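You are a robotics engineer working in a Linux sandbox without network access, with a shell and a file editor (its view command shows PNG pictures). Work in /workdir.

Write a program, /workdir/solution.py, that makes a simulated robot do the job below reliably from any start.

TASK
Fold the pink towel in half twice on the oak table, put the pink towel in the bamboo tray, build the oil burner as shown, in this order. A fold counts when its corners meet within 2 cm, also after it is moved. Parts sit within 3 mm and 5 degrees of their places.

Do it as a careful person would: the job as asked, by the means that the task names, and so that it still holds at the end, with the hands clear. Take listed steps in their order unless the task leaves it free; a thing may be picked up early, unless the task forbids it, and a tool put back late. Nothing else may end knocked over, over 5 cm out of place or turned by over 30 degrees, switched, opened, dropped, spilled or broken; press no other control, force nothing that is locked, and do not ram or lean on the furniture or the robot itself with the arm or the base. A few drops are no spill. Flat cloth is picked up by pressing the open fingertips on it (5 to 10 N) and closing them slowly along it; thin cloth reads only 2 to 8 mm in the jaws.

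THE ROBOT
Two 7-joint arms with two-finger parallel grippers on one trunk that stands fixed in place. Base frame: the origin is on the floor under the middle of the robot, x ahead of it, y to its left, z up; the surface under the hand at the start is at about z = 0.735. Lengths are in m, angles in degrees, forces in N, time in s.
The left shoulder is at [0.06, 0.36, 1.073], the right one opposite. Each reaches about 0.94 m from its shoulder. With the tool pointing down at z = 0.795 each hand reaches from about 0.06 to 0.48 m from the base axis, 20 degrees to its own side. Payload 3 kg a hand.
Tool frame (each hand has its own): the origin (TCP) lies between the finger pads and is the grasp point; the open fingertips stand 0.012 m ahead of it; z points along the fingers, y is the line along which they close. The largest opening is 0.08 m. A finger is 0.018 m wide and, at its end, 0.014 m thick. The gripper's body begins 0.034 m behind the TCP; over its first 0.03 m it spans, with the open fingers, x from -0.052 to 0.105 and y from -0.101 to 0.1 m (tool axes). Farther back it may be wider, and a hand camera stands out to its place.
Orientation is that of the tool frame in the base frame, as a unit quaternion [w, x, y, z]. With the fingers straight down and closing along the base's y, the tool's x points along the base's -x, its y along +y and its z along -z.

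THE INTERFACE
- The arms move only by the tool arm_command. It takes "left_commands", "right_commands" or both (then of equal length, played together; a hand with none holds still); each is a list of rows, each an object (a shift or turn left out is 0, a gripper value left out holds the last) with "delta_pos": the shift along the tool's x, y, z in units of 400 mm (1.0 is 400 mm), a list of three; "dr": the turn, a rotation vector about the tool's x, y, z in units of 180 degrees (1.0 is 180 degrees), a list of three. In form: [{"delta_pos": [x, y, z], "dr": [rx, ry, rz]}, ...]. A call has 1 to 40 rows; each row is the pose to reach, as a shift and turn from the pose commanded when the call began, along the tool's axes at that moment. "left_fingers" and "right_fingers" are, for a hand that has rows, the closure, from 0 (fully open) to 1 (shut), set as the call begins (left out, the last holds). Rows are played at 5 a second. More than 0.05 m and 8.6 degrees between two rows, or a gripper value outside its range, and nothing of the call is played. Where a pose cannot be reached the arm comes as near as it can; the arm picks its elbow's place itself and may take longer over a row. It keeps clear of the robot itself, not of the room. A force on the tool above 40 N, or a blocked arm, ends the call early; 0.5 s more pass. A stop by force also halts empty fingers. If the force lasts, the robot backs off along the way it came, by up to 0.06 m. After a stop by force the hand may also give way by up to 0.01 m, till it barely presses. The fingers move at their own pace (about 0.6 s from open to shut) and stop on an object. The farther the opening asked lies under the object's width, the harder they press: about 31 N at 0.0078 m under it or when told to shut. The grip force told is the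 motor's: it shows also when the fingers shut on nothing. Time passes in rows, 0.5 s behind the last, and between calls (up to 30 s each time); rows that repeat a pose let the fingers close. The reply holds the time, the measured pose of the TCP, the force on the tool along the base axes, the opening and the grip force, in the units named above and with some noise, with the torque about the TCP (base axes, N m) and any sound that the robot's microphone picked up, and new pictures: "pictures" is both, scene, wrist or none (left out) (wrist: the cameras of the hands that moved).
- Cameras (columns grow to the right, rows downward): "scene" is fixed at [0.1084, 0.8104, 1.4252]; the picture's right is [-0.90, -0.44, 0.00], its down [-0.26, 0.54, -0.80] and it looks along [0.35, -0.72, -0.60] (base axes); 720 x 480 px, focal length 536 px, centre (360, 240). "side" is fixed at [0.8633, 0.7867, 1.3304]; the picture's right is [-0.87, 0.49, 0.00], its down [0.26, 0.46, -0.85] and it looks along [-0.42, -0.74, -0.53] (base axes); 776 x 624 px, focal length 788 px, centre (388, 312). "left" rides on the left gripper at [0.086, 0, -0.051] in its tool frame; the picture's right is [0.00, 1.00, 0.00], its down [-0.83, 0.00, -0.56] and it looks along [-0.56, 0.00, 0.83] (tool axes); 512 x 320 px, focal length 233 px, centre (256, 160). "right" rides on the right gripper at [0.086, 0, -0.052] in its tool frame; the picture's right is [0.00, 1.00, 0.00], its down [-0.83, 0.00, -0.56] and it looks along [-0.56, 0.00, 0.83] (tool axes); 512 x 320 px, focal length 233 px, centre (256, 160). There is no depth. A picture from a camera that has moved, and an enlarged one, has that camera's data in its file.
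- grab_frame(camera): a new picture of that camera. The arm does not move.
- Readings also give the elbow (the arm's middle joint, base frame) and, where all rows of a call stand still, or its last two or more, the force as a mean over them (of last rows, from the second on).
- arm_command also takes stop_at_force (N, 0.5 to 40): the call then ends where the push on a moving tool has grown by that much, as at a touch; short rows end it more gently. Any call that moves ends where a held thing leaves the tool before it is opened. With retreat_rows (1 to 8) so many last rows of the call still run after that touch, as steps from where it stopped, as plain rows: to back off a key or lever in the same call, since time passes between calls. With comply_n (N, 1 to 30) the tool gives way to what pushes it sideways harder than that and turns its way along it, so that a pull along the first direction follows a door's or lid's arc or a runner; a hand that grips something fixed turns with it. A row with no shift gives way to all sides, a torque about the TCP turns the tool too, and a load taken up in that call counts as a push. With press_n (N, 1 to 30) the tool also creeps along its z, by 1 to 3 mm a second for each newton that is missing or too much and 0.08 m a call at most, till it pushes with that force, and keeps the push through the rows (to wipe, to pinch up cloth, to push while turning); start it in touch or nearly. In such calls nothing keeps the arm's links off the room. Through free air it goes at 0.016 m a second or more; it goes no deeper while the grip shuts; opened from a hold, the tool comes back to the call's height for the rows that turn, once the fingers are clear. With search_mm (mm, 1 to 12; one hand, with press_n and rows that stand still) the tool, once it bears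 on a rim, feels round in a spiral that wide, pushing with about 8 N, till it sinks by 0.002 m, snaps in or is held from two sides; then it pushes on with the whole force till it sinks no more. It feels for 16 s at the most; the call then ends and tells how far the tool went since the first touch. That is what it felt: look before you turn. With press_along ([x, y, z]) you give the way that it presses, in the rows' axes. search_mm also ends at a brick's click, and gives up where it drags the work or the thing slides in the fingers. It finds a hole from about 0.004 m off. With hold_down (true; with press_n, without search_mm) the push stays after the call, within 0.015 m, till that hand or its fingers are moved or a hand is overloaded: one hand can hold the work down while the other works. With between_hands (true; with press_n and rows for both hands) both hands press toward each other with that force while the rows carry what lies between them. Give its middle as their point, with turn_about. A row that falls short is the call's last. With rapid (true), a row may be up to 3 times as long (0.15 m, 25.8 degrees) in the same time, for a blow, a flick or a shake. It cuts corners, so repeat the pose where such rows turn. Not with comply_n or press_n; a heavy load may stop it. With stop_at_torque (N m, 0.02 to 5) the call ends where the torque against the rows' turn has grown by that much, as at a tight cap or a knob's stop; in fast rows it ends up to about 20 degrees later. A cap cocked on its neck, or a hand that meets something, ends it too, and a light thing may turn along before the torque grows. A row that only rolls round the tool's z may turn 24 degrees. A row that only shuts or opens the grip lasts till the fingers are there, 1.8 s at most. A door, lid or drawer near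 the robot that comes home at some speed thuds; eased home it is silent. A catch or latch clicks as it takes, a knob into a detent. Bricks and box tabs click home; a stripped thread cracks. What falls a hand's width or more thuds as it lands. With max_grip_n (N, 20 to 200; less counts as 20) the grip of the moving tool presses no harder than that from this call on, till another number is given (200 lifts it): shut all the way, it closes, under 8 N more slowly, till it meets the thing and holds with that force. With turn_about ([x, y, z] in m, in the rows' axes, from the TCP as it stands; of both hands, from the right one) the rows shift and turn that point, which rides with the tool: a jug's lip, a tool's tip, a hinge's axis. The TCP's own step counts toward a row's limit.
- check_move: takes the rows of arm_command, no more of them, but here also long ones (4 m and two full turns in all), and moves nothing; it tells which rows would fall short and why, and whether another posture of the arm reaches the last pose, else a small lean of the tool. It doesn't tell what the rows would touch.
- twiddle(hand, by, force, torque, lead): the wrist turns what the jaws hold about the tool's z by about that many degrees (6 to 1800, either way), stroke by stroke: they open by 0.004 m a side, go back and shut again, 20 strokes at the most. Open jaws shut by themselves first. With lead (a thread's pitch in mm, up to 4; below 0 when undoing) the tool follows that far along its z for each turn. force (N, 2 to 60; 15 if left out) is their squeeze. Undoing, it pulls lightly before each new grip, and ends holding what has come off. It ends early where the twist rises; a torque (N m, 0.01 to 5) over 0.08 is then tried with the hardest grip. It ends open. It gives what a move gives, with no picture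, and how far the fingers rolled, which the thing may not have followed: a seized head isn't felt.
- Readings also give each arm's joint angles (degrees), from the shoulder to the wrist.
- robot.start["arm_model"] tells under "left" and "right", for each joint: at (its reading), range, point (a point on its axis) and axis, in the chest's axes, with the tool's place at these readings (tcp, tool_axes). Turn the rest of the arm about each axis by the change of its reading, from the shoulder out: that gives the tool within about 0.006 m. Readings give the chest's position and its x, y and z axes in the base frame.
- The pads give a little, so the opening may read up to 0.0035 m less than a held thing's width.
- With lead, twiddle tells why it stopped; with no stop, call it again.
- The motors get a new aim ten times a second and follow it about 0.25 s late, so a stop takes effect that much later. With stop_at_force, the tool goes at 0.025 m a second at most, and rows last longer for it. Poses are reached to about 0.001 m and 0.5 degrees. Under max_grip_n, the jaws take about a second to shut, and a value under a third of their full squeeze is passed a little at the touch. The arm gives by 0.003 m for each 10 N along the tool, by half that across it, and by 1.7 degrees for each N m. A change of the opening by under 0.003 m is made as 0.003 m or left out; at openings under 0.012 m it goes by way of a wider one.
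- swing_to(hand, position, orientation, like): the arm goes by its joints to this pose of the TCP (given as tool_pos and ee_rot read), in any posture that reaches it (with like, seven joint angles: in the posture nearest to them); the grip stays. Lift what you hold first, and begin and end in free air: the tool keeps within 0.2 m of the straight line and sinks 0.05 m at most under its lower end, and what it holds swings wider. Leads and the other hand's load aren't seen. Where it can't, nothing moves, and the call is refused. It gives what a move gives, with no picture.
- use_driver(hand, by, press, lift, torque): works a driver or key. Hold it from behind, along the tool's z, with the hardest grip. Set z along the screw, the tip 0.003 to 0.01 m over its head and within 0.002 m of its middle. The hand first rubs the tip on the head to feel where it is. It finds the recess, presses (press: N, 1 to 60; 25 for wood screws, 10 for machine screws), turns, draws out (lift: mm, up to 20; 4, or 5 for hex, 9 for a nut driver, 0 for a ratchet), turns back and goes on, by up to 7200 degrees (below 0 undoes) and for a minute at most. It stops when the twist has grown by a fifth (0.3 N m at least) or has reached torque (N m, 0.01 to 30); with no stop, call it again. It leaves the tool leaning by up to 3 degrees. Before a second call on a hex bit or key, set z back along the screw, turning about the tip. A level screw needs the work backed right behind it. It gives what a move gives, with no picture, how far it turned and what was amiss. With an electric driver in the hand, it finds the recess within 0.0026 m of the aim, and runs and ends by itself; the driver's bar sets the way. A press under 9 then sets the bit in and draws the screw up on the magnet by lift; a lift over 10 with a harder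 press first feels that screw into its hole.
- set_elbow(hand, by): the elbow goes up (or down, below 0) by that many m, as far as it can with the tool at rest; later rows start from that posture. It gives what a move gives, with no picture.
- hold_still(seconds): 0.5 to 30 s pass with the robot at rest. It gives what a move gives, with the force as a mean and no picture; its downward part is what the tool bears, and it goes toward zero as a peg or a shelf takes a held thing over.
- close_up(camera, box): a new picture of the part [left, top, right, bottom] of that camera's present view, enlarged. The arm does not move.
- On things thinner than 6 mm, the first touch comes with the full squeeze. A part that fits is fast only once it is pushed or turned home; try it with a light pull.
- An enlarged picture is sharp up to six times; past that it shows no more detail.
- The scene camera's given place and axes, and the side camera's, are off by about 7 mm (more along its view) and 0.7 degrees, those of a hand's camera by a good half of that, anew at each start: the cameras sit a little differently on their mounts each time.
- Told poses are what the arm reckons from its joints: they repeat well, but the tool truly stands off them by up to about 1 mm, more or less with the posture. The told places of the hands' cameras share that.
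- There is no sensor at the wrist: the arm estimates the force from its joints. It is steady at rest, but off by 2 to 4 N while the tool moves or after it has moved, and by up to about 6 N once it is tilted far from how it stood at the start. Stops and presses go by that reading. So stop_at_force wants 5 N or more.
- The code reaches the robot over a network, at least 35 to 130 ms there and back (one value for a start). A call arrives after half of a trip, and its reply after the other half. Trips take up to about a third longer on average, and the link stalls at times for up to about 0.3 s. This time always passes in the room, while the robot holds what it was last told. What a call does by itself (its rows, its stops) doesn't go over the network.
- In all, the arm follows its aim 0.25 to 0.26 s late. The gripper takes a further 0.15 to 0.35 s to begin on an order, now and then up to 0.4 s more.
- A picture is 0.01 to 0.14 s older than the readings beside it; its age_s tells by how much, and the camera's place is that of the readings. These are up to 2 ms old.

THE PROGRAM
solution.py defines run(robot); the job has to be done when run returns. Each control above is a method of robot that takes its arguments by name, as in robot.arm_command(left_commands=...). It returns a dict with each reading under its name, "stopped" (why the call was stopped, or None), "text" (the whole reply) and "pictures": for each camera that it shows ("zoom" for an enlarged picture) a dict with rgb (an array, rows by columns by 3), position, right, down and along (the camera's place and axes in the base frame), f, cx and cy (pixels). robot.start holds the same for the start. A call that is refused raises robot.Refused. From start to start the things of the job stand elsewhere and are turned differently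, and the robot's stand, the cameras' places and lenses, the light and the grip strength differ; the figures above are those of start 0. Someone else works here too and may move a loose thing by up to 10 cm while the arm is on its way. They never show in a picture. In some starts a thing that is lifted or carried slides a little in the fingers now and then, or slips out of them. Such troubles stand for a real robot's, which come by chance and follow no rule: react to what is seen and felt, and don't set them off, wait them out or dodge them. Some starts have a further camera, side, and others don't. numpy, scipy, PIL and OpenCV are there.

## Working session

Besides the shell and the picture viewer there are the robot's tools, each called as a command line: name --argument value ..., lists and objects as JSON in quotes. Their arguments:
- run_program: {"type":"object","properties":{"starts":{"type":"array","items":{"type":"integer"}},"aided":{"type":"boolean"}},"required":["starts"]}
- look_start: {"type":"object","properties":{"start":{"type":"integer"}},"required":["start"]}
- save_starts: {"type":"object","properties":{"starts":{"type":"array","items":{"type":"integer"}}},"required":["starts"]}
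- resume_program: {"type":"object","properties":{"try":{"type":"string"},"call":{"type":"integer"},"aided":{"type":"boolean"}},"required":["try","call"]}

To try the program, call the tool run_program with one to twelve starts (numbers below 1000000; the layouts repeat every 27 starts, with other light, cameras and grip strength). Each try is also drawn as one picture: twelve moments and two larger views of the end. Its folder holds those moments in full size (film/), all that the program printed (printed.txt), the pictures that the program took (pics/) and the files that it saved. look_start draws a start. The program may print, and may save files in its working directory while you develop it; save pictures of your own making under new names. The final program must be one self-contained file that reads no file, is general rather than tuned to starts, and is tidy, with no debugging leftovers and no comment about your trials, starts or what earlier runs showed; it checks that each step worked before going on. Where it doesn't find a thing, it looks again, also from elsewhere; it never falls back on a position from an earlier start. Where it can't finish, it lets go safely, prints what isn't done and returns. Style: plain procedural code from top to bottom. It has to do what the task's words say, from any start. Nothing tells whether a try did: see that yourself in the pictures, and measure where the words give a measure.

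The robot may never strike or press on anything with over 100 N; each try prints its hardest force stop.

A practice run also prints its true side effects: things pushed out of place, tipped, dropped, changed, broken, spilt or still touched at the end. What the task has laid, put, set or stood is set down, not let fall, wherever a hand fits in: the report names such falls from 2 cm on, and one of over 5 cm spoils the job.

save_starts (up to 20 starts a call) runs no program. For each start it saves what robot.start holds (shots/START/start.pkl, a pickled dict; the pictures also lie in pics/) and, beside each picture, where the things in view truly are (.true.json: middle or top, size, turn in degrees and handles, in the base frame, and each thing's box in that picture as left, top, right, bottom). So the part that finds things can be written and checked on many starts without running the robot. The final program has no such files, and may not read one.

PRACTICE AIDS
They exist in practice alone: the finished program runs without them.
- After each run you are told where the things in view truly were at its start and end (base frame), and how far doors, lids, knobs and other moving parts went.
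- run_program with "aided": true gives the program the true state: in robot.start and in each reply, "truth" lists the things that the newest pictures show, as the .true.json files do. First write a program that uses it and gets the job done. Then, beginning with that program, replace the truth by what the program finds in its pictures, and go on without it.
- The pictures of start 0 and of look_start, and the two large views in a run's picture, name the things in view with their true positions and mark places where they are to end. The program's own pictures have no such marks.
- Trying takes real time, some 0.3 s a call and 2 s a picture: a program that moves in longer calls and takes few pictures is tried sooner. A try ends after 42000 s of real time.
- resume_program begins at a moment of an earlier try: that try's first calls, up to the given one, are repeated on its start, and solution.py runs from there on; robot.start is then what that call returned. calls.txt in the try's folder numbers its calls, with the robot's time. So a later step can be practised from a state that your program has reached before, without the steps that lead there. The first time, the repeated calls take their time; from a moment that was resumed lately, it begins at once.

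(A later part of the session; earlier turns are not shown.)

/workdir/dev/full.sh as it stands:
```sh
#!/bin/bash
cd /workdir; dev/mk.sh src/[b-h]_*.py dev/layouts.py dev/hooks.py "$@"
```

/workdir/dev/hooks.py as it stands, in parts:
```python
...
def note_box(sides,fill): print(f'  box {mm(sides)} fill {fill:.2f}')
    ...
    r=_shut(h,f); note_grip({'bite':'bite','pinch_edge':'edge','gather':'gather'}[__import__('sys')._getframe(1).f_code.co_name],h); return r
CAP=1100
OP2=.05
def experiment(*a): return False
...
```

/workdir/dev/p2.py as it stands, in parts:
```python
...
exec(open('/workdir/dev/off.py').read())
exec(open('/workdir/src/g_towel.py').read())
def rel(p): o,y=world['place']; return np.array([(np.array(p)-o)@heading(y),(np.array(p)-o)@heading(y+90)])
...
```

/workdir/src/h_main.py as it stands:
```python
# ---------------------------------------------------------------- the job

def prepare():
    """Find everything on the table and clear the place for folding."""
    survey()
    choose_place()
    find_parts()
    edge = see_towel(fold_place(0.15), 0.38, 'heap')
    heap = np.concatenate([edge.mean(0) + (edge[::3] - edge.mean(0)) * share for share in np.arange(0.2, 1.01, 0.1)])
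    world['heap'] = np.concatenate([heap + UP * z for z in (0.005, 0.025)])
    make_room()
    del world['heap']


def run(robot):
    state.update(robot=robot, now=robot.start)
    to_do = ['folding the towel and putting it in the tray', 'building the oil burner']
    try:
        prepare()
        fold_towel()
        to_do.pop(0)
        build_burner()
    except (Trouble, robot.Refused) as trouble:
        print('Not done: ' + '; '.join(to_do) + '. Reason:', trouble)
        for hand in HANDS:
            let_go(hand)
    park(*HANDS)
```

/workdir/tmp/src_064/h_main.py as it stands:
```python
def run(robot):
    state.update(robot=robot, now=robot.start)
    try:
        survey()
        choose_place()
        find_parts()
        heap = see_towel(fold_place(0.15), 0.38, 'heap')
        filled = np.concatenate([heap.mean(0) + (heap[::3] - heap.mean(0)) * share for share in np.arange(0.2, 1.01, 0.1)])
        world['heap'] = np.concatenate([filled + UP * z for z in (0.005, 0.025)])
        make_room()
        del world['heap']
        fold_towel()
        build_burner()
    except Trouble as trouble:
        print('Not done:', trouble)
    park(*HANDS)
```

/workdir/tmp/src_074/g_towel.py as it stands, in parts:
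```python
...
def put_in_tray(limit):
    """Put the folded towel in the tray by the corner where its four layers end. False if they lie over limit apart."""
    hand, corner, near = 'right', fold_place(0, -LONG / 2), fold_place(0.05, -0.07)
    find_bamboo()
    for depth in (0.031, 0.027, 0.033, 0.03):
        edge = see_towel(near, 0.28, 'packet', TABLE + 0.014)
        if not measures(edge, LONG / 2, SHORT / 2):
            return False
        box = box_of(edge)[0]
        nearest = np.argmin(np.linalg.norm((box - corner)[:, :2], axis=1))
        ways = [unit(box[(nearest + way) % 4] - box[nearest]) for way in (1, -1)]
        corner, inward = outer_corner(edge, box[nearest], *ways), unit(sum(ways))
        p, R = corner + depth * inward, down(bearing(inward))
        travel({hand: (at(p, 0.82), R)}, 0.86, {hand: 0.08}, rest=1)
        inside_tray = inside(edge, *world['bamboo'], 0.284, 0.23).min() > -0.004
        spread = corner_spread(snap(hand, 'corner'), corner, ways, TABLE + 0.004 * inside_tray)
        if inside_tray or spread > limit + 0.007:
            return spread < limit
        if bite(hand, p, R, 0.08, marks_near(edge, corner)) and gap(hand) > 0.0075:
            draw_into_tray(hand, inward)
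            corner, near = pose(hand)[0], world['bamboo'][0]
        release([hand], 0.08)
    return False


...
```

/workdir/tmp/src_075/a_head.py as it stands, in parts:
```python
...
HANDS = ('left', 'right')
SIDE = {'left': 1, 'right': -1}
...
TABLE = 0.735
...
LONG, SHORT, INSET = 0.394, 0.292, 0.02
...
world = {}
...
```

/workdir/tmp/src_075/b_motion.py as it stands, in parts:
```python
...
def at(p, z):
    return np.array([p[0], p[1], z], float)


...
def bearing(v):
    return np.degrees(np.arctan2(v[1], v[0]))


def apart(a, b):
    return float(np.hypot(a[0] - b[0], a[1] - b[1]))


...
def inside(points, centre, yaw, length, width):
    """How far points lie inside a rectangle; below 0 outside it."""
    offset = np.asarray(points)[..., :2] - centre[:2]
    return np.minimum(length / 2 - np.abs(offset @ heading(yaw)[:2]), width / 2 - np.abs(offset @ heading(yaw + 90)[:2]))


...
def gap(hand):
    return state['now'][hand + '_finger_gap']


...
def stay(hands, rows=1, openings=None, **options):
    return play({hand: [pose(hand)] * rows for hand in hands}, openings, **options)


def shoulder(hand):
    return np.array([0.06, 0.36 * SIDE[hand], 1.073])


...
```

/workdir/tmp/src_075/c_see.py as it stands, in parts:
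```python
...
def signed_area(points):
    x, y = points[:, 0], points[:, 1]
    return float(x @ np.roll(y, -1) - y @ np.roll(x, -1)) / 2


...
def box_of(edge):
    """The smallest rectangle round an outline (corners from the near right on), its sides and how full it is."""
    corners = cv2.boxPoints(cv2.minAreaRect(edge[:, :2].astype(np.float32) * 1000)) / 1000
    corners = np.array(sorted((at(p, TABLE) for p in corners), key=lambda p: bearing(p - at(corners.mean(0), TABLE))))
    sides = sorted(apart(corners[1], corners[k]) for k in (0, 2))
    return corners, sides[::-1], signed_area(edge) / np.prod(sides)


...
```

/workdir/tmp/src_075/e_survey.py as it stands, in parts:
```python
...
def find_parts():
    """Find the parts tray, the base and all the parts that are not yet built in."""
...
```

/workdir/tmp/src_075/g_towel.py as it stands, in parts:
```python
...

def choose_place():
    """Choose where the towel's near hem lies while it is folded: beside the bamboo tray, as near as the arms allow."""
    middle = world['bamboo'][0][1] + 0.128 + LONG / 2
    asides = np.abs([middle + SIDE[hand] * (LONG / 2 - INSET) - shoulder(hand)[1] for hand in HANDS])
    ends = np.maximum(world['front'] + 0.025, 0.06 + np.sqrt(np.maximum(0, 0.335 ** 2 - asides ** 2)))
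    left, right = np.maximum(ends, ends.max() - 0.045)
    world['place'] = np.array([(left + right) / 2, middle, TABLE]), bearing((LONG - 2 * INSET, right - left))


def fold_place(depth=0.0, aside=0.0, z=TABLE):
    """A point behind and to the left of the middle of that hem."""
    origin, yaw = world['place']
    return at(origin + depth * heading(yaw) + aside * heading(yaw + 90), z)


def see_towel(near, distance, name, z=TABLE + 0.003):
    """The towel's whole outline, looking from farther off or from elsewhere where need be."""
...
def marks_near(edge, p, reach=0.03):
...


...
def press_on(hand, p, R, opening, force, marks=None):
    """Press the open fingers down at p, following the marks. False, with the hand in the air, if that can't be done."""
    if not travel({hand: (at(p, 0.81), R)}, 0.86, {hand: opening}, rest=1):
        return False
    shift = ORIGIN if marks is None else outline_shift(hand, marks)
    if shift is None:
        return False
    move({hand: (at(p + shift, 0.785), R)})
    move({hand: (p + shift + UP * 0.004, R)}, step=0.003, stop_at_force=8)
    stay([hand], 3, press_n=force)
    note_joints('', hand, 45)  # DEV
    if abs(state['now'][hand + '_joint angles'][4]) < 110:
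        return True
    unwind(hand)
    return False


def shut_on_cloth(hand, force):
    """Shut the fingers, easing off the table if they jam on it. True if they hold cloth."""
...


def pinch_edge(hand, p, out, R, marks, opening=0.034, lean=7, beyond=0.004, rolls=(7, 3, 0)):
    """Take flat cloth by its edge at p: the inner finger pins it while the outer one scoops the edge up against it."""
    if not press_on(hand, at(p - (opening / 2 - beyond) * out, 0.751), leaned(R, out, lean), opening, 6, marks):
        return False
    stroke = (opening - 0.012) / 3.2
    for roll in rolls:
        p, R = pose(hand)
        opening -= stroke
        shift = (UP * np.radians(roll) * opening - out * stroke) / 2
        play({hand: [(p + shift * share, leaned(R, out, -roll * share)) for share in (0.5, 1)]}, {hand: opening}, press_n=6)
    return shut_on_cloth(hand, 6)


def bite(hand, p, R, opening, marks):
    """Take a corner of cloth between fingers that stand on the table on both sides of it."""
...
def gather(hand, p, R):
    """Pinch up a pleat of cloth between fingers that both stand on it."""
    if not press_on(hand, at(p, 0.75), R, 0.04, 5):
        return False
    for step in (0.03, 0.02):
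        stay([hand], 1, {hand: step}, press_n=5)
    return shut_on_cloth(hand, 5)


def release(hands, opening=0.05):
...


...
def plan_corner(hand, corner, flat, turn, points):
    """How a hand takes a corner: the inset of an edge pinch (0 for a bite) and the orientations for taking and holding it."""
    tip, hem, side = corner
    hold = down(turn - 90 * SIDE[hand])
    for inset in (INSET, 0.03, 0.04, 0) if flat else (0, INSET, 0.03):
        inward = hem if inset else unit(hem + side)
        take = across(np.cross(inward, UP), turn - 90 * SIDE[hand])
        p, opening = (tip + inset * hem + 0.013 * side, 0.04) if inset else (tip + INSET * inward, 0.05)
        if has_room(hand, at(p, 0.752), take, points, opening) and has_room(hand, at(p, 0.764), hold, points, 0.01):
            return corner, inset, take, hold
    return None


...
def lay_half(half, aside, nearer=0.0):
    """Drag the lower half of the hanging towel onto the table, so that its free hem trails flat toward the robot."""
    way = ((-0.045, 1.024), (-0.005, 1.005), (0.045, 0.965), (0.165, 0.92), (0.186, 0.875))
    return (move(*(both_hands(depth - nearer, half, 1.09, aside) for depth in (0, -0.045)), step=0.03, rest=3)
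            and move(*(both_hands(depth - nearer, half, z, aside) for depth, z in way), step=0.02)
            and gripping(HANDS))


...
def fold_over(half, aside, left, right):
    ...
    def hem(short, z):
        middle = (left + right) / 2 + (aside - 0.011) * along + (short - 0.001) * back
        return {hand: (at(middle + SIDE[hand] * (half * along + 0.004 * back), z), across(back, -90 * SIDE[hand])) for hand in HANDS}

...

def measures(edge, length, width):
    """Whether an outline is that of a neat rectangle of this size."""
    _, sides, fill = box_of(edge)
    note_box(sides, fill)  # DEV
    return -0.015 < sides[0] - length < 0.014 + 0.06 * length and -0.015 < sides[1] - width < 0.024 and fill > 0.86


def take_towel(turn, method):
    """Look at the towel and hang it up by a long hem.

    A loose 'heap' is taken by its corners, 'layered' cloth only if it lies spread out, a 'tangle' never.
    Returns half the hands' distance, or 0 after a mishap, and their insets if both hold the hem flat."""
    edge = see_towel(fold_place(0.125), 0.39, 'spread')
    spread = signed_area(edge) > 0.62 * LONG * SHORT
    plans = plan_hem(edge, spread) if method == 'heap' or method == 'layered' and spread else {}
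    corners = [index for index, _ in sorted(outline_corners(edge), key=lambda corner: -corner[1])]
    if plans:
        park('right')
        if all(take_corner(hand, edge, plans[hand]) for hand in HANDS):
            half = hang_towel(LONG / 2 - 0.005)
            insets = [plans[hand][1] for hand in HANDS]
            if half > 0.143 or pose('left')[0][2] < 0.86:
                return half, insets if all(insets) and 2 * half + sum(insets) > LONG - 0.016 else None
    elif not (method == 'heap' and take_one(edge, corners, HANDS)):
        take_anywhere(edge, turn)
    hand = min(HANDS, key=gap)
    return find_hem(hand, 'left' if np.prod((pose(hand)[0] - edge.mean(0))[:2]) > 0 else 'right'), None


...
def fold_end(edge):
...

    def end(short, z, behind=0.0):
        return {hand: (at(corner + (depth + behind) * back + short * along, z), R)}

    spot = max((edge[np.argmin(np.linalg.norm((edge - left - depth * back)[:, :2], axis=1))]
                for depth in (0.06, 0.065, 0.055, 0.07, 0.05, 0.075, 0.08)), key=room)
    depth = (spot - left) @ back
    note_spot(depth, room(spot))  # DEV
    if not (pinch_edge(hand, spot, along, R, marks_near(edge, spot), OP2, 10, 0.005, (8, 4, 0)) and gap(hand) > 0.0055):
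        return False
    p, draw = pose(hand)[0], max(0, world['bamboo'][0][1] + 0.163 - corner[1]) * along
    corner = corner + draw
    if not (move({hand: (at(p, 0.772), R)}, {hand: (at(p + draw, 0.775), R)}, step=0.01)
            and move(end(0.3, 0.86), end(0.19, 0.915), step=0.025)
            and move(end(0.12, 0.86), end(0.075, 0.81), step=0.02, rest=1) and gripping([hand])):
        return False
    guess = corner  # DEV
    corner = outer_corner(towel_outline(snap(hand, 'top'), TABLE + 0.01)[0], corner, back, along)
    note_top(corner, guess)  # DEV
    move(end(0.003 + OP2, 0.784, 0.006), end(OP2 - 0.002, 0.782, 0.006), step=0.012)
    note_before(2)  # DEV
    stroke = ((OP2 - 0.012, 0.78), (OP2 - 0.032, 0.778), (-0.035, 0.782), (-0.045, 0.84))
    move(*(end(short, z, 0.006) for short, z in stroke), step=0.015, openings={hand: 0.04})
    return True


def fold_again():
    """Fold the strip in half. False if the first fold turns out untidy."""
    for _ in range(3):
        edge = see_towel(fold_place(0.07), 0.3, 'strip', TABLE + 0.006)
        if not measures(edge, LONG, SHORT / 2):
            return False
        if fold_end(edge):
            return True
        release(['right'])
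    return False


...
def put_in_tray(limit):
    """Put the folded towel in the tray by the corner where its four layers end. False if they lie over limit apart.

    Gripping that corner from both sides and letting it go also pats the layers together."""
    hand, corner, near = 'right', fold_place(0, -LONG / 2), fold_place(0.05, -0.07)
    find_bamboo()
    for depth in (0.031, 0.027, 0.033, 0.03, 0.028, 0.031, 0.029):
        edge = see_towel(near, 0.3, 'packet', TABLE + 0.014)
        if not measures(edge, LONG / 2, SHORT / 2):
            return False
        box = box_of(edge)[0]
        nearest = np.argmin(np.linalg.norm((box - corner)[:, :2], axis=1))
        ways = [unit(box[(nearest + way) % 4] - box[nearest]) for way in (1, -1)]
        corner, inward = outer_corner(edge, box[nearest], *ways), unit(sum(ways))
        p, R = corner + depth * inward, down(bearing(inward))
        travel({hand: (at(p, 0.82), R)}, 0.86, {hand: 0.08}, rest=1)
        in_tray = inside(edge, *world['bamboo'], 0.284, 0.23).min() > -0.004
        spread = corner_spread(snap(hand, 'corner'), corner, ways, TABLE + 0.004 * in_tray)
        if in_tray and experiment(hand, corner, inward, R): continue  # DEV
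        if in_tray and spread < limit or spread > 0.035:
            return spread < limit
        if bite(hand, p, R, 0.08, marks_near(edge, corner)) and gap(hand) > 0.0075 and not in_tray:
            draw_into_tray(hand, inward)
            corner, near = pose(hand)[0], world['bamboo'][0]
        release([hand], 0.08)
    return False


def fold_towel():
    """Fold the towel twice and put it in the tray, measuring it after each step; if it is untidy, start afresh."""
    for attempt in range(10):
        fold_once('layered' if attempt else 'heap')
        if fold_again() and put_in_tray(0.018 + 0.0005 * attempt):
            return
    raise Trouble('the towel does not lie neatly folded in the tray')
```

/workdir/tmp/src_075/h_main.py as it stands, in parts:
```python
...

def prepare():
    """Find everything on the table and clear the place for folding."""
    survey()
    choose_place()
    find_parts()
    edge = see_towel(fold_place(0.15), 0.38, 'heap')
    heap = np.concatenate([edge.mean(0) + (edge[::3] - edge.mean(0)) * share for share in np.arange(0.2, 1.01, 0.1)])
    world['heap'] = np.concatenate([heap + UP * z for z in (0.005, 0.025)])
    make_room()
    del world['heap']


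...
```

```bash
cd /workdir && python3 - <<'E'
import re
f='src/g_towel.py'; s=open(f).read()
def rep(a,b):
    global s
    assert s.count(a)==1,(s.count(a),a); s=s.replace(a,b)
rep('''def choose_place():
    """Choose where the towel's near hem lies while it is folded: beside the bamboo tray, as near as the arms allow."""
    middle = world['bamboo'][0][1] + 0.128 + LONG / 2
    asides = np.abs([middle + SIDE[hand] * (LONG / 2 - INSET) - shoulder(hand)[1] for hand in HANDS])
    ends = np.maximum(world['front'] + 0.025, 0.06 + np.sqrt(np.maximum(0, 0.335 ** 2 - asides ** 2)))
    left, right = np.maximum(ends, ends.max() - 0.045)
    world['place'] = np.array([(left + right) / 2, middle, TABLE]), bearing((LONG - 2 * INSET, right - left))
''','''def choose_place():
    """Choose where the towel's near hem lies while it is folded.

    That is beside the bamboo tray, as near as the arms work with ease, and short of the rim of the parts tray."""
    middle = world['bamboo'][0][1] + 0.128 + LONG / 2
    asides = np.abs([middle + SIDE[hand] * (LONG / 2 - INSET) - shoulder(hand)[1] for hand in HANDS])
    for reach in (0.335, 0.327, 0.319, 0.311):
        ends = np.maximum(world['front'] + 0.025, 0.06 + np.sqrt(np.maximum(0, reach ** 2 - asides ** 2)))
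        left, right = np.maximum(ends, ends.max() - 0.045)
        world['place'] = np.array([(left + right) / 2, middle, TABLE]), bearing((LONG - 2 * INSET, right - left))
        if inside(fold_place(0.06, LONG / 2 - INSET), *world['tray'], 0.27, 0.22) < 0:
            return
''')
rep("['now'][hand + '_joint angles'][4]) < 110","['now'][hand + '_joint angles'][4]) < 135")
rep("opening=0.034, lean=7, beyond=0.004,","opening=0.036, lean=7, beyond=0.007,")
rep('''    """Pinch up a pleat of cloth between fingers that both stand on it."""
    if not press_on(hand, at(p, 0.75), R, 0.04, 5):
        return False
    for step in (0.03, 0.02):
        stay([hand], 1, {hand: step}, press_n=5)
    return shut_on_cloth(hand, 5)
''','''    """Pinch up a pleat of cloth between fingers that both stand on it, more firmly if they catch too little."""
    for opening, force in ((0.04, 5), (0.045, 7), (0.05, 9)):
        if not press_on(hand, at(p, 0.75), R, opening, force):
            break
        for share in (0.75, 0.5):
            stay([hand], 1, {hand: opening * share}, press_n=force)
        if shut_on_cloth(hand, force) and gap(hand) > 0.0025:
            return True
        release([hand])
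    return False
''')
rep("(tip + inset * hem + 0.013 * side, 0.04) if inset","(tip + inset * hem + 0.011 * side, 0.036) if inset")
rep("way = ((-0.045, 1.024), (-0.005, 1.005), (0.045, 0.965), (0.165, 0.92), (0.186, 0.875))","way = ((-0.05, 1.05), (0.015, 0.995), (0.045, 0.965), (0.165, 0.92), (0.186, 0.875))")
rep("for depth in (0, -0.045)), step=0.03, rest=3)","for depth in (0, -0.05)), step=0.03, rest=3)")
rep("(aside - 0.011) * along","(aside - 0.0125) * along")
rep('''def measures(edge, length, width):
    """Whether an outline is that of a neat rectangle of this size."""
    _, sides, fill = box_of(edge)
    note_box(sides, fill)  # DEV
    return -0.015 < sides[0] - length < 0.014 + 0.06 * length and -0.015 < sides[1] - width < 0.024 and fill > 0.86
''','''def measures(edge, length, width):
    """Whether an outline is that of a neat rectangle of this size, with nothing tucked under."""
    _, sides, fill = box_of(edge)
    note_box(sides, fill)  # DEV
    return (-0.015 < sides[0] - length < 0.016 + 0.05 * length and -0.015 < sides[1] - width < 0.024
            and fill > 0.86 and signed_area(edge) > 1.01 * length * width)
''')
rep("marks_near(edge, spot), OP2, 10, 0.005, (8, 4, 0))","marks_near(edge, spot), 0.05, 10, 0.006, (8, 4, 0))")
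rep("end(0.003 + OP2, 0.784, 0.006), end(OP2 - 0.002, 0.782, 0.006)","end(0.053, 0.784, 0.006), end(0.048, 0.782, 0.006)")
rep("((OP2 - 0.012, 0.78), (OP2 - 0.032, 0.778),","((0.038, 0.78), (0.018, 0.778),")
rep('''False if they lie over limit apart.

    Gripping that corner from both sides and letting it go also pats the layers together."""''','''False if they lie over limit apart."""''')
rep('''        if in_tray and experiment(hand, corner, inward, R): continue  # DEV
        if in_tray and spread < limit or spread > 0.035:
            return spread < limit
        if bite(hand, p, R, 0.08, marks_near(edge, corner)) and gap(hand) > 0.0075 and not in_tray:
''','''        if in_tray or spread > limit + 0.003:
            return spread < limit
        if bite(hand, p, R, 0.08, marks_near(edge, corner)) and gap(hand) > 0.0075:
''')
rep("put_in_tray(0.018 + 0.0005 * attempt)","put_in_tray(0.0205 + 0.0005 * attempt)")
rep("edge = see_towel(fold_place(0.125), 0.39, 'spread')","edge = see_towel(fold_place(0.115), 0.4, 'spread')")
open(f,'w').write(s)
f='src/h_main.py'; s=open(f).read()
rep("    choose_place()\n    find_parts()\n","    find_parts()\n    choose_place()\n")
open(f,'w').write(s)
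E
grep -n "fold_place\|'place'" src/[b-f]_*.py; grep -h -A1 -E "PACKET|TRAY" runs/07[45]*/log.txt | grep box | awk '{split($2,a,","); printf "%d ", a[1]*a[2]*$4/100}' | tr ' ' '\n' | sort -n | head -12 | tr '\n' ' '; echo; grep -h -B3 -A3 "bite gap" runs/075_start{31,44,47,53}/log.txt | grep -E "PACKET|bite gap [0-9]+" | cut -c1-60 | grep -A1 PACKET | grep -o "bite gap.*" | tr '\n' ' '
```

```text
src/f_parts.py:131:        return fold_place()[1] + LONG / 2 + shape['radius'] + (0.145 if shape['height'] > 0.03 else 0.04)
src/f_parts.py:135:                      and part['foot'][0] - PARTS[part['kind']]['radius'] < fold_place()[0] + 0.33]
278 279 289 290 291 291 292 292 293 293 295 295 
bite gap 6.9 z 747 bite gap 11.9 z 747 bite gap 8.4 z 749 bite gap 7.9 z 748 bite gap 8.9 z 747 
```

```bash
cd /workdir && python3 - <<'E'
f='src/g_towel.py'; s=open(f).read()
def rep(a,b):
    global s
    assert s.count(a)==1,(s.count(a),a); s=s.replace(a,b)
rep('''of this size, with nothing tucked under."""''','''of this size."""''')
rep('''    return (-0.015 < sides[0] - length < 0.016 + 0.05 * length and -0.015 < sides[1] - width < 0.024
            and fill > 0.86 and signed_area(edge) > 1.01 * length * width)
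''','''    return -0.015 < sides[0] - length < 0.018 + 0.042 * length and -0.015 < sides[1] - width < 0.024 and fill > 0.86
''')
rep('''False if the first fold turns out untidy."""''','''False if the first fold turns out untidy, or too small because a hem is tucked under."""''')
rep("        if not measures(edge, LONG, SHORT / 2):\n","        if not measures(edge, LONG, SHORT / 2) or signed_area(edge) < 1.012 * LONG * SHORT / 2:\n")
open(f,'w').write(s)
E
sed -i 's/^CAP=1100/CAP=1900/' dev/hooks.py; dev/full.sh; python3 dev/p1.py | awk '$1==14 || $1==9 || $1==12'
```

```text
 9 PPPPPP|PPPPPPPPB------------  PPPPPP|PPPPPPPPPPPPPPPPPPPPP   364,-109 7 front 296 far 241 tray 349,121 82,165
12 PPPPPP|PPPPPPPPPPPPPPPQQQQQQ  PPPPPP|PPPPPPPPPPPPPPPPPPPPP   419,-61 0 front 394 far 263 tray 311,159 44,197
14 --QQPP|PPPPP-------------BPP  PPPPPP|PPPPPPPPPPPPPPPPPPPPP   330,43 -2 front 298 far 275 tray 71,135 340,156
```

run_program --starts '[68,95,79,66,60,63,76,27,34,48,51,50]' --aided true

```text
start 68: the program ran to its end; ended at 1131 s after 623 calls; force stops 1, the hardest at 40 N; side effects: none; picture: runs/076_start68/film.png
truly, at the start (base frame, m): pink towel middle [0.593, 0.059, 0.754], its own corners [[0.547, 0.117, 0.738], [0.511, -0.035, 0.738], [0.724, 0.027, 0.74], [0.595, 0.181, 0.751]], 32% lying open; oak table top [0.635, 0.06, 0.735], turned -90.0 degrees; bamboo tray top [0.495, -0.285, 0.74], turned -90.0 degrees; burner base middle [0.618, 0.281, 0.746], turned -89.0 degrees; unlit tealight middle [0.499, 0.272, 0.747], turned 32.0 degrees; burner chimney middle [0.516, 0.343, 0.773], turned -89.0 degrees; oil dish middle [0.338, 0.194, 0.745], turned 5.0 degrees; geranium oil bottle middle [0.365, 0.315, 0.765], turned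 80.0 degrees; geranium oil bottle middle [0.386, 0.573, 0.765], turned -41.0 degrees; burner parts tray middle [0.54, 0.289, 0.739], turned -89.0 degrees; bamboo tray middle [0.495, -0.285, 0.745], turned -90.0 degrees; oil burner leaflet middle [0.839, 0.117, 0.868], turned -92.0 degrees
truly, at the end (base frame, m): pink towel middle [0.506, -0.269, 0.752], its own corners [[0.583, -0.358, 0.748], [0.598, -0.345, 0.756], [0.583, -0.351, 0.766], [0.586, -0.355, 0.743]], 26% lying open; oak table top [0.635, 0.06, 0.735], turned -90.0 degrees; bamboo tray top [0.495, -0.285, 0.74], turned -90.0 degrees; burner base middle [0.626, 0.284, 0.746], turned -88.0 degrees; unlit tealight middle [0.625, 0.284, 0.755], turned 43.0 degrees; burner chimney middle [0.627, 0.284, 0.781], turned -89.0 degrees; oil dish middle [0.627, 0.284, 0.818], turned 170.0 degrees; geranium oil bottle middle [0.628, 0.224, 0.777], turned 51.0 degrees; geranium oil bottle middle [0.623, 0.344, 0.777], turned -21.0 degrees; rose toner bottle middle [0.508, -0.713, 0.832], turned 167.0 degrees; rose toner bottle middle [0.585, -0.715, 0.832], turned 142.0 degrees; bamboo tray middle [0.495, -0.285, 0.745], turned -90.0 degrees; burner parts tray middle [0.548, 0.29, 0.739], turned -88.0 degrees; hand cream tube middle [0.409, -0.707, 0.812], turned -178.0 degrees; rose toner bottle middle [0.656, -0.717, 0.832], turned 168.0 degrees; hand cream tube middle [0.343, -0.709, 0.812], turned -180.0 degrees

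start 95: the program ran to its end; ended at 1934 s after 1004 calls; force stops 2, the hardest at 40 N; side effects: none; picture: runs/076_start95/film.png
truly, at the start (base frame, m): pink towel middle [0.593, 0.058, 0.754], its own corners [[0.547, 0.117, 0.738], [0.511, -0.036, 0.738], [0.724, 0.027, 0.74], [0.595, 0.181, 0.751]], 32% lying open; oak table top [0.635, 0.06, 0.735], turned -90.0 degrees; bamboo tray top [0.495, -0.285, 0.74], turned -90.0 degrees; burner base middle [0.618, 0.281, 0.746], turned -89.0 degrees; unlit tealight middle [0.499, 0.272, 0.747], turned 32.0 degrees; burner chimney middle [0.517, 0.343, 0.773], turned -89.0 degrees; oil dish middle [0.338, 0.194, 0.745], turned 5.0 degrees; geranium oil bottle middle [0.365, 0.315, 0.765], turned 80.0 degrees; geranium oil bottle middle [0.386, 0.573, 0.765], turned -41.0 degrees; burner parts tray middle [0.54, 0.289, 0.739], turned -89.0 degrees; bamboo tray middle [0.495, -0.285, 0.745], turned -90.0 degrees
truly, at the end (base frame, m): pink towel middle [0.506, 0.056, 0.744], its own corners [[0.575, 0.193, 0.762], [0.529, -0.15, 0.745], [0.339, -0.101, 0.739], [0.468, 0.27, 0.744]], 68% lying open; oak table top [0.635, 0.06, 0.735], turned -90.0 degrees; bamboo tray top [0.496, -0.275, 0.74], turned -90.0 degrees; burner base middle [0.642, 0.28, 0.746], turned -83.0 degrees; unlit tealight middle [0.52, 0.31, 0.747], turned 17.0 degrees; burner chimney middle [0.518, 0.438, 0.769], turned -89.0 degrees; oil dish middle [0.438, 0.5, 0.745], turned 145.0 degrees; geranium oil bottle middle [0.398, 0.419, 0.765], turned 80.0 degrees; geranium oil bottle middle [0.386, 0.573, 0.765], turned -41.0 degrees; burner parts tray middle [0.568, 0.282, 0.739], turned -84.0 degrees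; oil burner leaflet middle [0.839, 0.116, 0.868], turned -92.0 degrees; bamboo tray middle [0.496, -0.275, 0.745], turned -90.0 degrees

start 79: the program ran to its end; ended at 1902 s after 993 calls; force stops 2, the hardest at 40 N; side effects: none; picture: runs/076_start79/film.png
truly, at the start (base frame, m): pink towel middle [0.54, -0.001, 0.756], its own corners [[0.539, 0.067, 0.738], [0.424, -0.034, 0.738], [0.636, -0.111, 0.748], [0.597, 0.115, 0.738]], 31% lying open; oak table top [0.585, 0.01, 0.735], turned -90.0 degrees; bamboo tray top [0.445, -0.335, 0.74], turned -90.0 degrees; burner base middle [0.616, 0.345, 0.746], turned -103.0 degrees; unlit tealight middle [0.454, 0.192, 0.743], turned -19.0 degrees; burner chimney middle [0.537, 0.41, 0.773], turned -92.0 degrees; oil dish middle [0.455, 0.403, 0.749], turned -103.0 degrees; geranium oil bottle middle [0.334, 0.38, 0.765], turned 162.0 degrees; geranium oil bottle middle [0.352, 0.451, 0.765], turned 169.0 degrees; oil burner leaflet middle [0.732, -0.106, 0.868], turned -84.0 degrees; burner parts tray middle [0.543, 0.373, 0.739], turned -103.0 degrees; bamboo tray middle [0.445, -0.335, 0.745], turned -90.0 degrees
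truly, at the end (base frame, m): pink towel middle [0.478, 0.002, 0.739], its own corners [[0.33, -0.191, 0.74], [0.35, 0.206, 0.739], [0.585, 0.197, 0.761], [0.555, -0.188, 0.746]], 88% lying open; oak table top [0.585, 0.01, 0.735], turned -90.0 degrees; bamboo tray top [0.446, -0.333, 0.74], turned -90.0 degrees; burner base middle [0.616, 0.345, 0.746], turned -103.0 degrees; unlit tealight middle [0.486, 0.311, 0.747], turned 81.0 degrees; burner chimney middle [0.537, 0.41, 0.773], turned -92.0 degrees; oil dish middle [0.455, 0.403, 0.749], turned -103.0 degrees; geranium oil bottle middle [0.334, 0.38, 0.765], turned 162.0 degrees; geranium oil bottle middle [0.352, 0.451, 0.765], turned 169.0 degrees; oil burner leaflet middle [0.765, -0.11, 0.868], turned -90.0 degrees; burner parts tray middle [0.543, 0.373, 0.739], turned -103.0 degrees

start 66: the program ran to its end; ended at 1185 s after 646 calls; force stops 1, the hardest at 40 N; side effects: none; picture: runs/076_start66/film.png
truly, at the start (base frame, m): pink towel middle [0.645, -0.096, 0.754], its own corners [[0.635, -0.027, 0.738], [0.527, -0.136, 0.738], [0.746, -0.19, 0.74], [0.712, 0.034, 0.74]], 35% lying open; oak table top [0.735, -0.04, 0.735], turned -90.0 degrees; bamboo tray top [0.595, -0.385, 0.74], turned -90.0 degrees; burner base middle [0.69, 0.205, 0.746], turned -97.0 degrees; unlit tealight middle [0.692, 0.462, 0.743], turned 35.0 degrees; burner chimney middle [0.599, 0.282, 0.773], turned -97.0 degrees; oil dish middle [0.483, 0.423, 0.745], turned -69.0 degrees; geranium oil bottle middle [0.424, 0.231, 0.765], turned 85.0 degrees; geranium oil bottle middle [0.608, 0.22, 0.769], turned -83.0 degrees; burner parts tray middle [0.614, 0.225, 0.739], turned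 -97.0 degrees; bamboo tray middle [0.595, -0.385, 0.745], turned -90.0 degrees; oil burner leaflet middle [0.884, -0.16, 0.868], turned -93.0 degrees
truly, at the end (base frame, m): pink towel middle [0.6, -0.375, 0.753], its own corners [[0.682, -0.454, 0.743], [0.677, -0.464, 0.77], [0.691, -0.46, 0.748], [0.674, -0.448, 0.748]], 27% lying open; oak table top [0.735, -0.04, 0.735], turned -90.0 degrees; bamboo tray top [0.595, -0.385, 0.74], turned -90.0 degrees; burner base middle [0.701, 0.208, 0.746], turned -93.0 degrees; burner chimney middle [0.701, 0.208, 0.781], turned -97.0 degrees; oil dish middle [0.701, 0.209, 0.818], turned -69.0 degrees; geranium oil bottle middle [0.697, 0.149, 0.777], turned 59.0 degrees; geranium oil bottle middle [0.705, 0.268, 0.777], turned -113.0 degrees; bamboo tray middle [0.595, -0.385, 0.745], turned -90.0 degrees; burner parts tray middle [0.624, 0.222, 0.739], turned -94.0 degrees

start 60: the program ran to its end; ended at 1303 s after 680 calls; force stops 2, the hardest at 42 N; side effects: none; picture: runs/076_start60/film.png
truly, at the start (base frame, m): pink towel middle [0.595, -0.125, 0.754], its own corners [[0.572, -0.054, 0.738], [0.486, -0.184, 0.738], [0.714, -0.206, 0.738], [0.634, 0.004, 0.738]], 33% lying open; oak table top [0.685, -0.09, 0.735], turned -90.0 degrees; bamboo tray top [0.545, -0.435, 0.74], turned -90.0 degrees; burner base middle [0.668, 0.208, 0.746], turned -69.0 degrees; unlit tealight middle [0.445, 0.474, 0.743], turned -9.0 degrees; burner chimney middle [0.56, 0.435, 0.769], turned 165.0 degrees; oil dish middle [0.372, 0.291, 0.745], turned -23.0 degrees; geranium oil bottle middle [0.581, 0.1, 0.769], turned 156.0 degrees; geranium oil bottle middle [0.388, 0.116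, 0.765], turned 4.0 degrees; burner parts tray middle [0.592, 0.189, 0.739], turned -69.0 degrees; oil burner leaflet middle [0.893, -0.097, 0.868], turned -97.0 degrees; bamboo tray middle [0.545, -0.435, 0.745], turned -90.0 degrees
truly, at the end (base frame, m): pink towel middle [0.552, -0.424, 0.751], its own corners [[0.633, -0.51, 0.743], [0.626, -0.507, 0.767], [0.637, -0.505, 0.756], [0.638, -0.511, 0.748]], 26% lying open; oak table top [0.685, -0.09, 0.735], turned -90.0 degrees; bamboo tray top [0.545, -0.435, 0.74], turned -90.0 degrees; burner base middle [0.663, 0.211, 0.746], turned -79.0 degrees; unlit tealight middle [0.663, 0.211, 0.755], turned -29.0 degrees; burner chimney middle [0.663, 0.212, 0.781], turned 165.0 degrees; oil dish middle [0.663, 0.212, 0.818], turned -54.0 degrees; geranium oil bottle middle [0.674, 0.152, 0.777], turned 136.0 degrees; geranium oil bottle middle [0.652, 0.271, 0.777], turned -16.0 degrees; bamboo tray middle [0.545, -0.435, 0.745], turned -90.0 degrees; face scrub tube middle [0.614, -0.862, 1.125], turned -179.0 degrees; day cream jar middle [0.399, -0.873, 1.077], turned -179.0 degrees; face scrub tube middle [0.697, -0.86, 1.125], turned -179.0 degrees

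start 63: the program ran to its end; ended at 1943 s after 956 calls; force stops 1, the hardest at 40 N; side effects: none; picture: runs/076_start63/film.png
truly, at the start (base frame, m): pink towel middle [0.551, -0.072, 0.755], its own corners [[0.557, -0.003, 0.738], [0.43, -0.088, 0.738], [0.632, -0.184, 0.74], [0.612, 0.028, 0.738]], 32% lying open; oak table top [0.635, -0.09, 0.735], turned -90.0 degrees; bamboo tray top [0.495, -0.435, 0.74], turned -90.0 degrees; burner base middle [0.639, 0.158, 0.746], turned -91.0 degrees; unlit tealight middle [0.477, 0.103, 0.747], turned -171.0 degrees; burner chimney middle [0.54, 0.225, 0.773], turned -91.0 degrees; oil dish middle [0.407, 0.398, 0.745], turned -107.0 degrees; geranium oil bottle middle [0.376, 0.122, 0.765], turned -135.0 degrees; geranium oil bottle middle [0.47, 0.206, 0.769], turned -174.0 degrees; oil burner leaflet middle [0.844, -0.188, 0.868], turned -93.0 degrees; burner parts tray middle [0.561, 0.17, 0.739], turned -91.0 degrees; bamboo tray middle [0.495, -0.435, 0.745], turned -90.0 degrees
truly, at the end (base frame, m): pink towel middle [0.421, -0.107, 0.742], its own corners [[0.33, 0.088, 0.739], [0.372, -0.306, 0.738], [0.383, -0.311, 0.741], [0.327, 0.068, 0.744]], 52% lying open; oak table top [0.635, -0.09, 0.735], turned -90.0 degrees; bamboo tray top [0.495, -0.435, 0.74], turned -90.0 degrees; burner base middle [0.639, 0.159, 0.746], turned -92.0 degrees; unlit tealight middle [0.478, 0.174, 0.747], turned -132.0 degrees; burner chimney middle [0.537, 0.332, 0.769], turned -92.0 degrees; oil dish middle [0.407, 0.398, 0.745], turned -107.0 degrees; geranium oil bottle middle [0.498, 0.412, 0.765], turned -135.0 degrees; geranium oil bottle middle [0.398, 0.272, 0.765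], turned -174.0 degrees; burner parts tray middle [0.562, 0.171, 0.739], turned -92.0 degrees; oil burner leaflet middle [0.844, -0.188, 0.868], turned -93.0 degrees; bamboo tray middle [0.495, -0.435, 0.745], turned -90.0 degrees

start 76: the program ran to its end; ended at 1967 s after 942 calls; force stops 0; side effects: none; picture: runs/076_start76/film.png
truly, at the start (base frame, m): pink towel middle [0.675, -0.143, 0.754], its own corners [[0.661, -0.074, 0.738], [0.558, -0.188, 0.738], [0.779, -0.231, 0.738], [0.744, -0.019, 0.74]], 34% lying open; oak table top [0.785, -0.09, 0.735], turned -90.0 degrees; bamboo tray top [0.645, -0.435, 0.74], turned -90.0 degrees; burner base middle [0.729, 0.193, 0.746], turned -86.0 degrees; unlit tealight middle [0.477, 0.133, 0.743], turned -18.0 degrees; burner chimney middle [0.58, 0.115, 0.773], turned -64.0 degrees; oil dish middle [0.64, 0.442, 0.745], turned 7.0 degrees; geranium oil bottle middle [0.656, 0.141, 0.769], turned 72.0 degrees; geranium oil bottle middle [0.589, 0.364, 0.765], turned 4.0 degrees; bamboo tray middle [0.645, -0.435, 0.745], turned -90.0 degrees; burner parts tray middle [0.651, 0.198, 0.739], turned -86.0 degrees; oil burner leaflet middle [0.999, -0.195, 0.868], turned -85.0 degrees
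truly, at the end (base frame, m): pink towel middle [0.605, -0.111, 0.739], its own corners [[0.764, 0.071, 0.739], [0.751, -0.302, 0.741], [0.455, -0.306, 0.743], [0.473, 0.091, 0.738]], 98% lying open; oak table top [0.785, -0.09, 0.735], turned -90.0 degrees; bamboo tray top [0.645, -0.435, 0.74], turned -90.0 degrees; burner base middle [0.73, 0.194, 0.746], turned -85.0 degrees; unlit tealight middle [0.566, 0.169, 0.747], turned 36.0 degrees; burner chimney middle [0.706, 0.371, 0.769], turned -64.0 degrees; oil dish middle [0.64, 0.442, 0.745], turned 7.0 degrees; geranium oil bottle middle [0.626, 0.27, 0.769], turned 62.0 degrees; geranium oil bottle middle [0.589, 0.364, 0.765], turned 4.0 degrees; till cash drawer middle [0.24, 0.685, 0.956], slid to 0.0 (shut 0.0, open 0.3); oil burner leaflet middle [0.999, -0.195, 0.868], turned -85.0 degrees; burner parts tray middle [0.651, 0.197, 0.739], turned -85.0 degrees
truly, parts that move: till cash drawer slides from 0 (shut) to 300 (open) mm: 0 at the start, 0 to 0 on the way, 0 at the end

start 27: the program ran to its end; ended at 561 s after 302 calls; force stops 2, the hardest at 56 N; side effects: none; picture: runs/076_start27/film.png
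truly, at the start (base frame, m): pink towel middle [0.484, -0.147, 0.753], its own corners [[0.47, -0.075, 0.738], [0.367, -0.191, 0.738], [0.59, -0.236, 0.739], [0.556, -0.022, 0.741]], 35% lying open; oak table top [0.585, -0.09, 0.735], turned -90.0 degrees; bamboo tray top [0.445, -0.435, 0.74], turned -90.0 degrees; burner base middle [0.614, 0.238, 0.746], turned -92.0 degrees; unlit tealight middle [0.39, 0.401, 0.743], turned -6.0 degrees; burner chimney middle [0.358, -0.028, 0.769], turned 52.0 degrees; oil dish middle [0.312, 0.264, 0.745], turned 124.0 degrees; geranium oil bottle middle [0.543, 0.287, 0.769], turned 17.0 degrees; geranium oil bottle middle [0.442, 0.479, 0.765], turned 49.0 degrees; burner parts tray middle [0.536, 0.25, 0.739], turned -92.0 degrees; oil burner leaflet middle [0.792, -0.173, 0.868], turned -92.0 degrees; bamboo tray middle [0.445, -0.435, 0.745], turned -90.0 degrees; succulent middle [0.908, 0.45, 0.824], turned -90.0 degrees
truly, at the end (base frame, m): pink towel middle [0.464, -0.428, 0.755], its own corners [[0.555, -0.499, 0.748], [0.554, -0.513, 0.743], [0.537, -0.5, 0.743], [0.54, -0.509, 0.761]], 25% lying open; oak table top [0.585, -0.09, 0.735], turned -90.0 degrees; bamboo tray top [0.446, -0.436, 0.74], turned -89.0 degrees; burner base middle [0.612, 0.238, 0.746], turned -92.0 degrees; unlit tealight middle [0.612, 0.239, 0.755], turned 73.0 degrees; burner chimney middle [0.612, 0.239, 0.781], turned 51.0 degrees; oil dish middle [0.611, 0.24, 0.818], turned 123.0 degrees; geranium oil bottle middle [0.609, 0.179, 0.777], turned 126.0 degrees; geranium oil bottle middle [0.614, 0.298, 0.777], turned 24.0 degrees; bamboo tray middle [0.446, -0.436, 0.745], turned -89.0 degrees; face scrub tube middle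 [0.514, -0.862, 1.125], turned -179.0 degrees; till cash key middle [0.159, 0.637, 1.074], slid to -0.0 (shut 0.0, open 0.002); face scrub tube middle [0.597, -0.86, 1.125], turned -179.0 degrees; burner parts tray middle [0.536, 0.25, 0.739], turned -92.0 degrees; face scrub tube middle [0.675, -0.861, 1.125], turned 179.0 degrees
truly, parts that move: till cash key slides from 0 (shut) to 2 (open) mm: -0 at the start, -0 to -0 on the way, -0 at the end

start 34: the program ran to its end; ended at 1617 s after 771 calls; force stops 3, the hardest at 42 N; side effects: none; picture: runs/076_start34/film.png
truly, at the start (base frame, m): pink towel middle [0.561, -0.03, 0.755], its own corners [[0.569, 0.04, 0.738], [0.432, -0.037, 0.738], [0.628, -0.151, 0.741], [0.672, 0.077, 0.739]], 34% lying open; oak table top [0.585, 0.01, 0.735], turned -90.0 degrees; bamboo tray top [0.445, -0.335, 0.74], turned -90.0 degrees; burner base middle [0.513, 0.345, 0.746], turned -90.0 degrees; unlit tealight middle [0.448, 0.543, 0.743], turned -36.0 degrees; burner chimney middle [0.33, 0.068, 0.769], turned -31.0 degrees; oil dish middle [0.329, 0.402, 0.749], turned -25.0 degrees; geranium oil bottle middle [0.341, 0.538, 0.765], turned -137.0 degrees; geranium oil bottle middle [0.261, 0.362, 0.765], turned -3.0 degrees; burner parts tray middle [0.435, 0.355, 0.739], turned -90.0 degrees; oil burner leaflet middle [0.778, 0.142, 0.868], turned -87.0 degrees
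truly, at the end (base frame, m): pink towel middle [0.459, -0.317, 0.752], its own corners [[0.54, -0.4, 0.743], [0.53, -0.406, 0.766], [0.548, -0.397, 0.754], [0.543, -0.398, 0.749]], 27% lying open; oak table top [0.585, 0.01, 0.735], turned -90.0 degrees; bamboo tray top [0.448, -0.328, 0.74], turned -90.0 degrees; burner base middle [0.511, 0.344, 0.746], turned -89.0 degrees; unlit tealight middle [0.511, 0.344, 0.755], turned -15.0 degrees; burner chimney middle [0.511, 0.343, 0.781], turned -29.0 degrees; oil dish middle [0.511, 0.344, 0.818], turned -54.0 degrees; geranium oil bottle middle [0.51, 0.404, 0.777], turned -95.0 degrees; geranium oil bottle middle [0.513, 0.284, 0.777], turned -42.0 degrees; face scrub tube middle [0.514, -0.762, 1.125], turned -179.0 degrees; face scrub tube middle [0.597, -0.76, 1.125], turned -179.0 degrees; face scrub tube middle [0.675, -0.761, 1.125], turned 179.0 degrees; face scrub tube middle [0.426, -0.823, 1.125], turned 178.0 degrees; burner parts tray middle [0.435, 0.355, 0.739], turned -90.0 degrees; bamboo tray middle [0.448, -0.328, 0.745], turned -90.0 degrees; face scrub tube middle [0.678, -0.823, 1.125], turned -178.0 degrees

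start 48: the program ran to its end; ended at 1629 s after 838 calls; force stops 1, the hardest at 40 N; side effects: none; picture: runs/076_start48/film.png
truly, at the start (base frame, m): pink towel middle [0.523, -0.049, 0.754], its own corners [[0.513, 0.021, 0.738], [0.406, -0.089, 0.738], [0.625, -0.142, 0.74], [0.582, 0.077, 0.739]], 34% lying open; oak table top [0.635, -0.09, 0.735], turned -90.0 degrees; bamboo tray top [0.495, -0.435, 0.74], turned -90.0 degrees; burner base middle [0.563, 0.245, 0.746], turned -90.0 degrees; unlit tealight middle [0.548, 0.437, 0.743], turned -107.0 degrees; burner chimney middle [0.463, 0.31, 0.773], turned -90.0 degrees; oil dish middle [0.424, 0.449, 0.745], turned 74.0 degrees; geranium oil bottle middle [0.332, 0.094, 0.765], turned 130.0 degrees; geranium oil bottle middle [0.674, 0.238, 0.765], turned -30.0 degrees; burner parts tray middle [0.485, 0.255, 0.739], turned -90.0 degrees; bamboo tray middle [0.495, -0.435, 0.745], turned -90.0 degrees; oil burner leaflet middle [0.813, -0.059, 0.868], turned -75.0 degrees
truly, at the end (base frame, m): pink towel middle [0.51, -0.422, 0.752], its own corners [[0.597, -0.506, 0.751], [0.593, -0.507, 0.747], [0.584, -0.505, 0.743], [0.58, -0.51, 0.761]], 26% lying open; oak table top [0.635, -0.09, 0.735], turned -90.0 degrees; bamboo tray top [0.495, -0.435, 0.74], turned -90.0 degrees; burner base middle [0.563, 0.245, 0.746], turned -90.0 degrees; unlit tealight middle [0.563, 0.245, 0.755], turned -57.0 degrees; burner chimney middle [0.563, 0.246, 0.781], turned -90.0 degrees; oil dish middle [0.563, 0.246, 0.818], turned 74.0 degrees; geranium oil bottle middle [0.562, 0.305, 0.777], turned 100.0 degrees; geranium oil bottle middle [0.563, 0.186, 0.777], turned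 -70.0 degrees; till cash key middle [0.209, 0.637, 1.074], slid to -0.0 (shut 0.0, open 0.002); bamboo tray middle [0.495, -0.435, 0.745], turned -90.0 degrees; till void key middle [0.209, 0.706, 1.096], slid to -0.0 (shut 0.0, open 0.002); burner parts tray middle [0.485, 0.255, 0.739], turned -90.0 degrees
truly, parts that move: till cash key slides from 0 (shut) to 2 (open) mm: -0 at the start, -0 to -0 on the way, -0 at the end; till void key slides from 0 (shut) to 2 (open) mm: -0 at the start, -0 to -0 on the way, -0 at the end; till cash drawer slides from 0 (shut) to 300 (open) mm: 0 at the start, 0 to 0 on the way, 0 at the end

start 51: the program ran to its end; ended at 1924 s after 898 calls; force stops 0; side effects: none; picture: runs/076_start51/film.png
truly, at the start (base frame, m): pink towel middle [0.572, -0.109, 0.755], its own corners [[0.552, -0.04, 0.738], [0.464, -0.167, 0.738], [0.681, -0.201, 0.757], [0.612, 0.022, 0.738]], 32% lying open; oak table top [0.585, -0.09, 0.735], turned -90.0 degrees; bamboo tray top [0.445, -0.435, 0.74], turned -90.0 degrees; burner base middle [0.513, 0.245, 0.746], turned -90.0 degrees; unlit tealight middle [0.421, 0.331, 0.747], turned -151.0 degrees; burner chimney middle [0.265, 0.31, 0.769], turned 115.0 degrees; oil dish middle [0.368, 0.424, 0.745], turned 72.0 degrees; geranium oil bottle middle [0.267, 0.239, 0.765], turned -2.0 degrees; geranium oil bottle middle [0.568, 0.113, 0.765], turned 105.0 degrees; burner parts tray middle [0.435, 0.255, 0.739], turned -90.0 degrees; oil burner leaflet middle [0.751, -0.039, 0.868], turned -83.0 degrees
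truly, at the end (base frame, m): pink towel middle [0.421, -0.107, 0.741], its own corners [[0.329, 0.072, 0.744], [0.374, -0.312, 0.745], [0.373, -0.309, 0.739], [0.328, 0.085, 0.738]], 52% lying open; oak table top [0.585, -0.09, 0.735], turned -90.0 degrees; bamboo tray top [0.445, -0.435, 0.74], turned -90.0 degrees; burner base middle [0.513, 0.245, 0.746], turned -90.0 degrees; unlit tealight middle [0.421, 0.331, 0.747], turned -151.0 degrees; burner chimney middle [0.265, 0.31, 0.769], turned 115.0 degrees; oil dish middle [0.368, 0.424, 0.745], turned 72.0 degrees; geranium oil bottle middle [0.464, 0.41, 0.765], turned 8.0 degrees; geranium oil bottle middle [0.623, 0.268, 0.765], turned 85.0 degrees; oil burner leaflet middle [0.751, -0.039, 0.868], turned -83.0 degrees; bamboo tray middle [0.445, -0.435, 0.745], turned -90.0 degrees; burner parts tray middle [0.435, 0.255, 0.739], turned -90.0 degrees

start 50: the program ran to its end; ended at 1383 s after 718 calls; force stops 5, the hardest at 41 N; side effects: none; picture: runs/076_start50/film.png
truly, at the start (base frame, m): pink towel middle [0.637, -0.158, 0.754], its own corners [[0.641, -0.088, 0.738], [0.514, -0.176, 0.738], [0.719, -0.267, 0.738], [0.728, -0.052, 0.739]], 34% lying open; oak table top [0.685, -0.09, 0.735], turned -90.0 degrees; bamboo tray top [0.545, -0.435, 0.74], turned -90.0 degrees; burner base middle [0.613, 0.245, 0.746], turned -90.0 degrees; unlit tealight middle [0.679, 0.423, 0.743], turned -164.0 degrees; burner chimney middle [0.512, 0.271, 0.773], turned -139.0 degrees; oil dish middle [0.424, 0.43, 0.745], turned 97.0 degrees; geranium oil bottle middle [0.5, 0.006, 0.765], turned -63.0 degrees; geranium oil bottle middle [0.566, 0.066, 0.765], turned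 -29.0 degrees; burner parts tray middle [0.535, 0.255, 0.739], turned -90.0 degrees; bamboo tray middle [0.545, -0.435, 0.745], turned -90.0 degrees
truly, at the end (base frame, m): pink towel middle [0.565, -0.413, 0.752], its own corners [[0.636, -0.494, 0.765], [0.643, -0.492, 0.744], [0.649, -0.499, 0.753], [0.654, -0.494, 0.756]], 26% lying open; oak table top [0.685, -0.09, 0.735], turned -90.0 degrees; bamboo tray top [0.552, -0.424, 0.74], turned -90.0 degrees; burner base middle [0.613, 0.244, 0.746], turned -90.0 degrees; burner chimney middle [0.613, 0.245, 0.781], turned -139.0 degrees; oil dish middle [0.612, 0.245, 0.818], turned 127.0 degrees; geranium oil bottle middle [0.613, 0.304, 0.777], turned -93.0 degrees; geranium oil bottle middle [0.613, 0.184, 0.777], turned -70.0 degrees; bamboo tray middle [0.552, -0.424, 0.745], turned -90.0 degrees; burner parts tray middle [0.535, 0.255, 0.739], turned -90.0 degrees
truly, parts that move: till cash drawer slides from 0 (shut) to 300 (open) mm: 0 at the start, 0 to 0 on the way, 0 at the end
```

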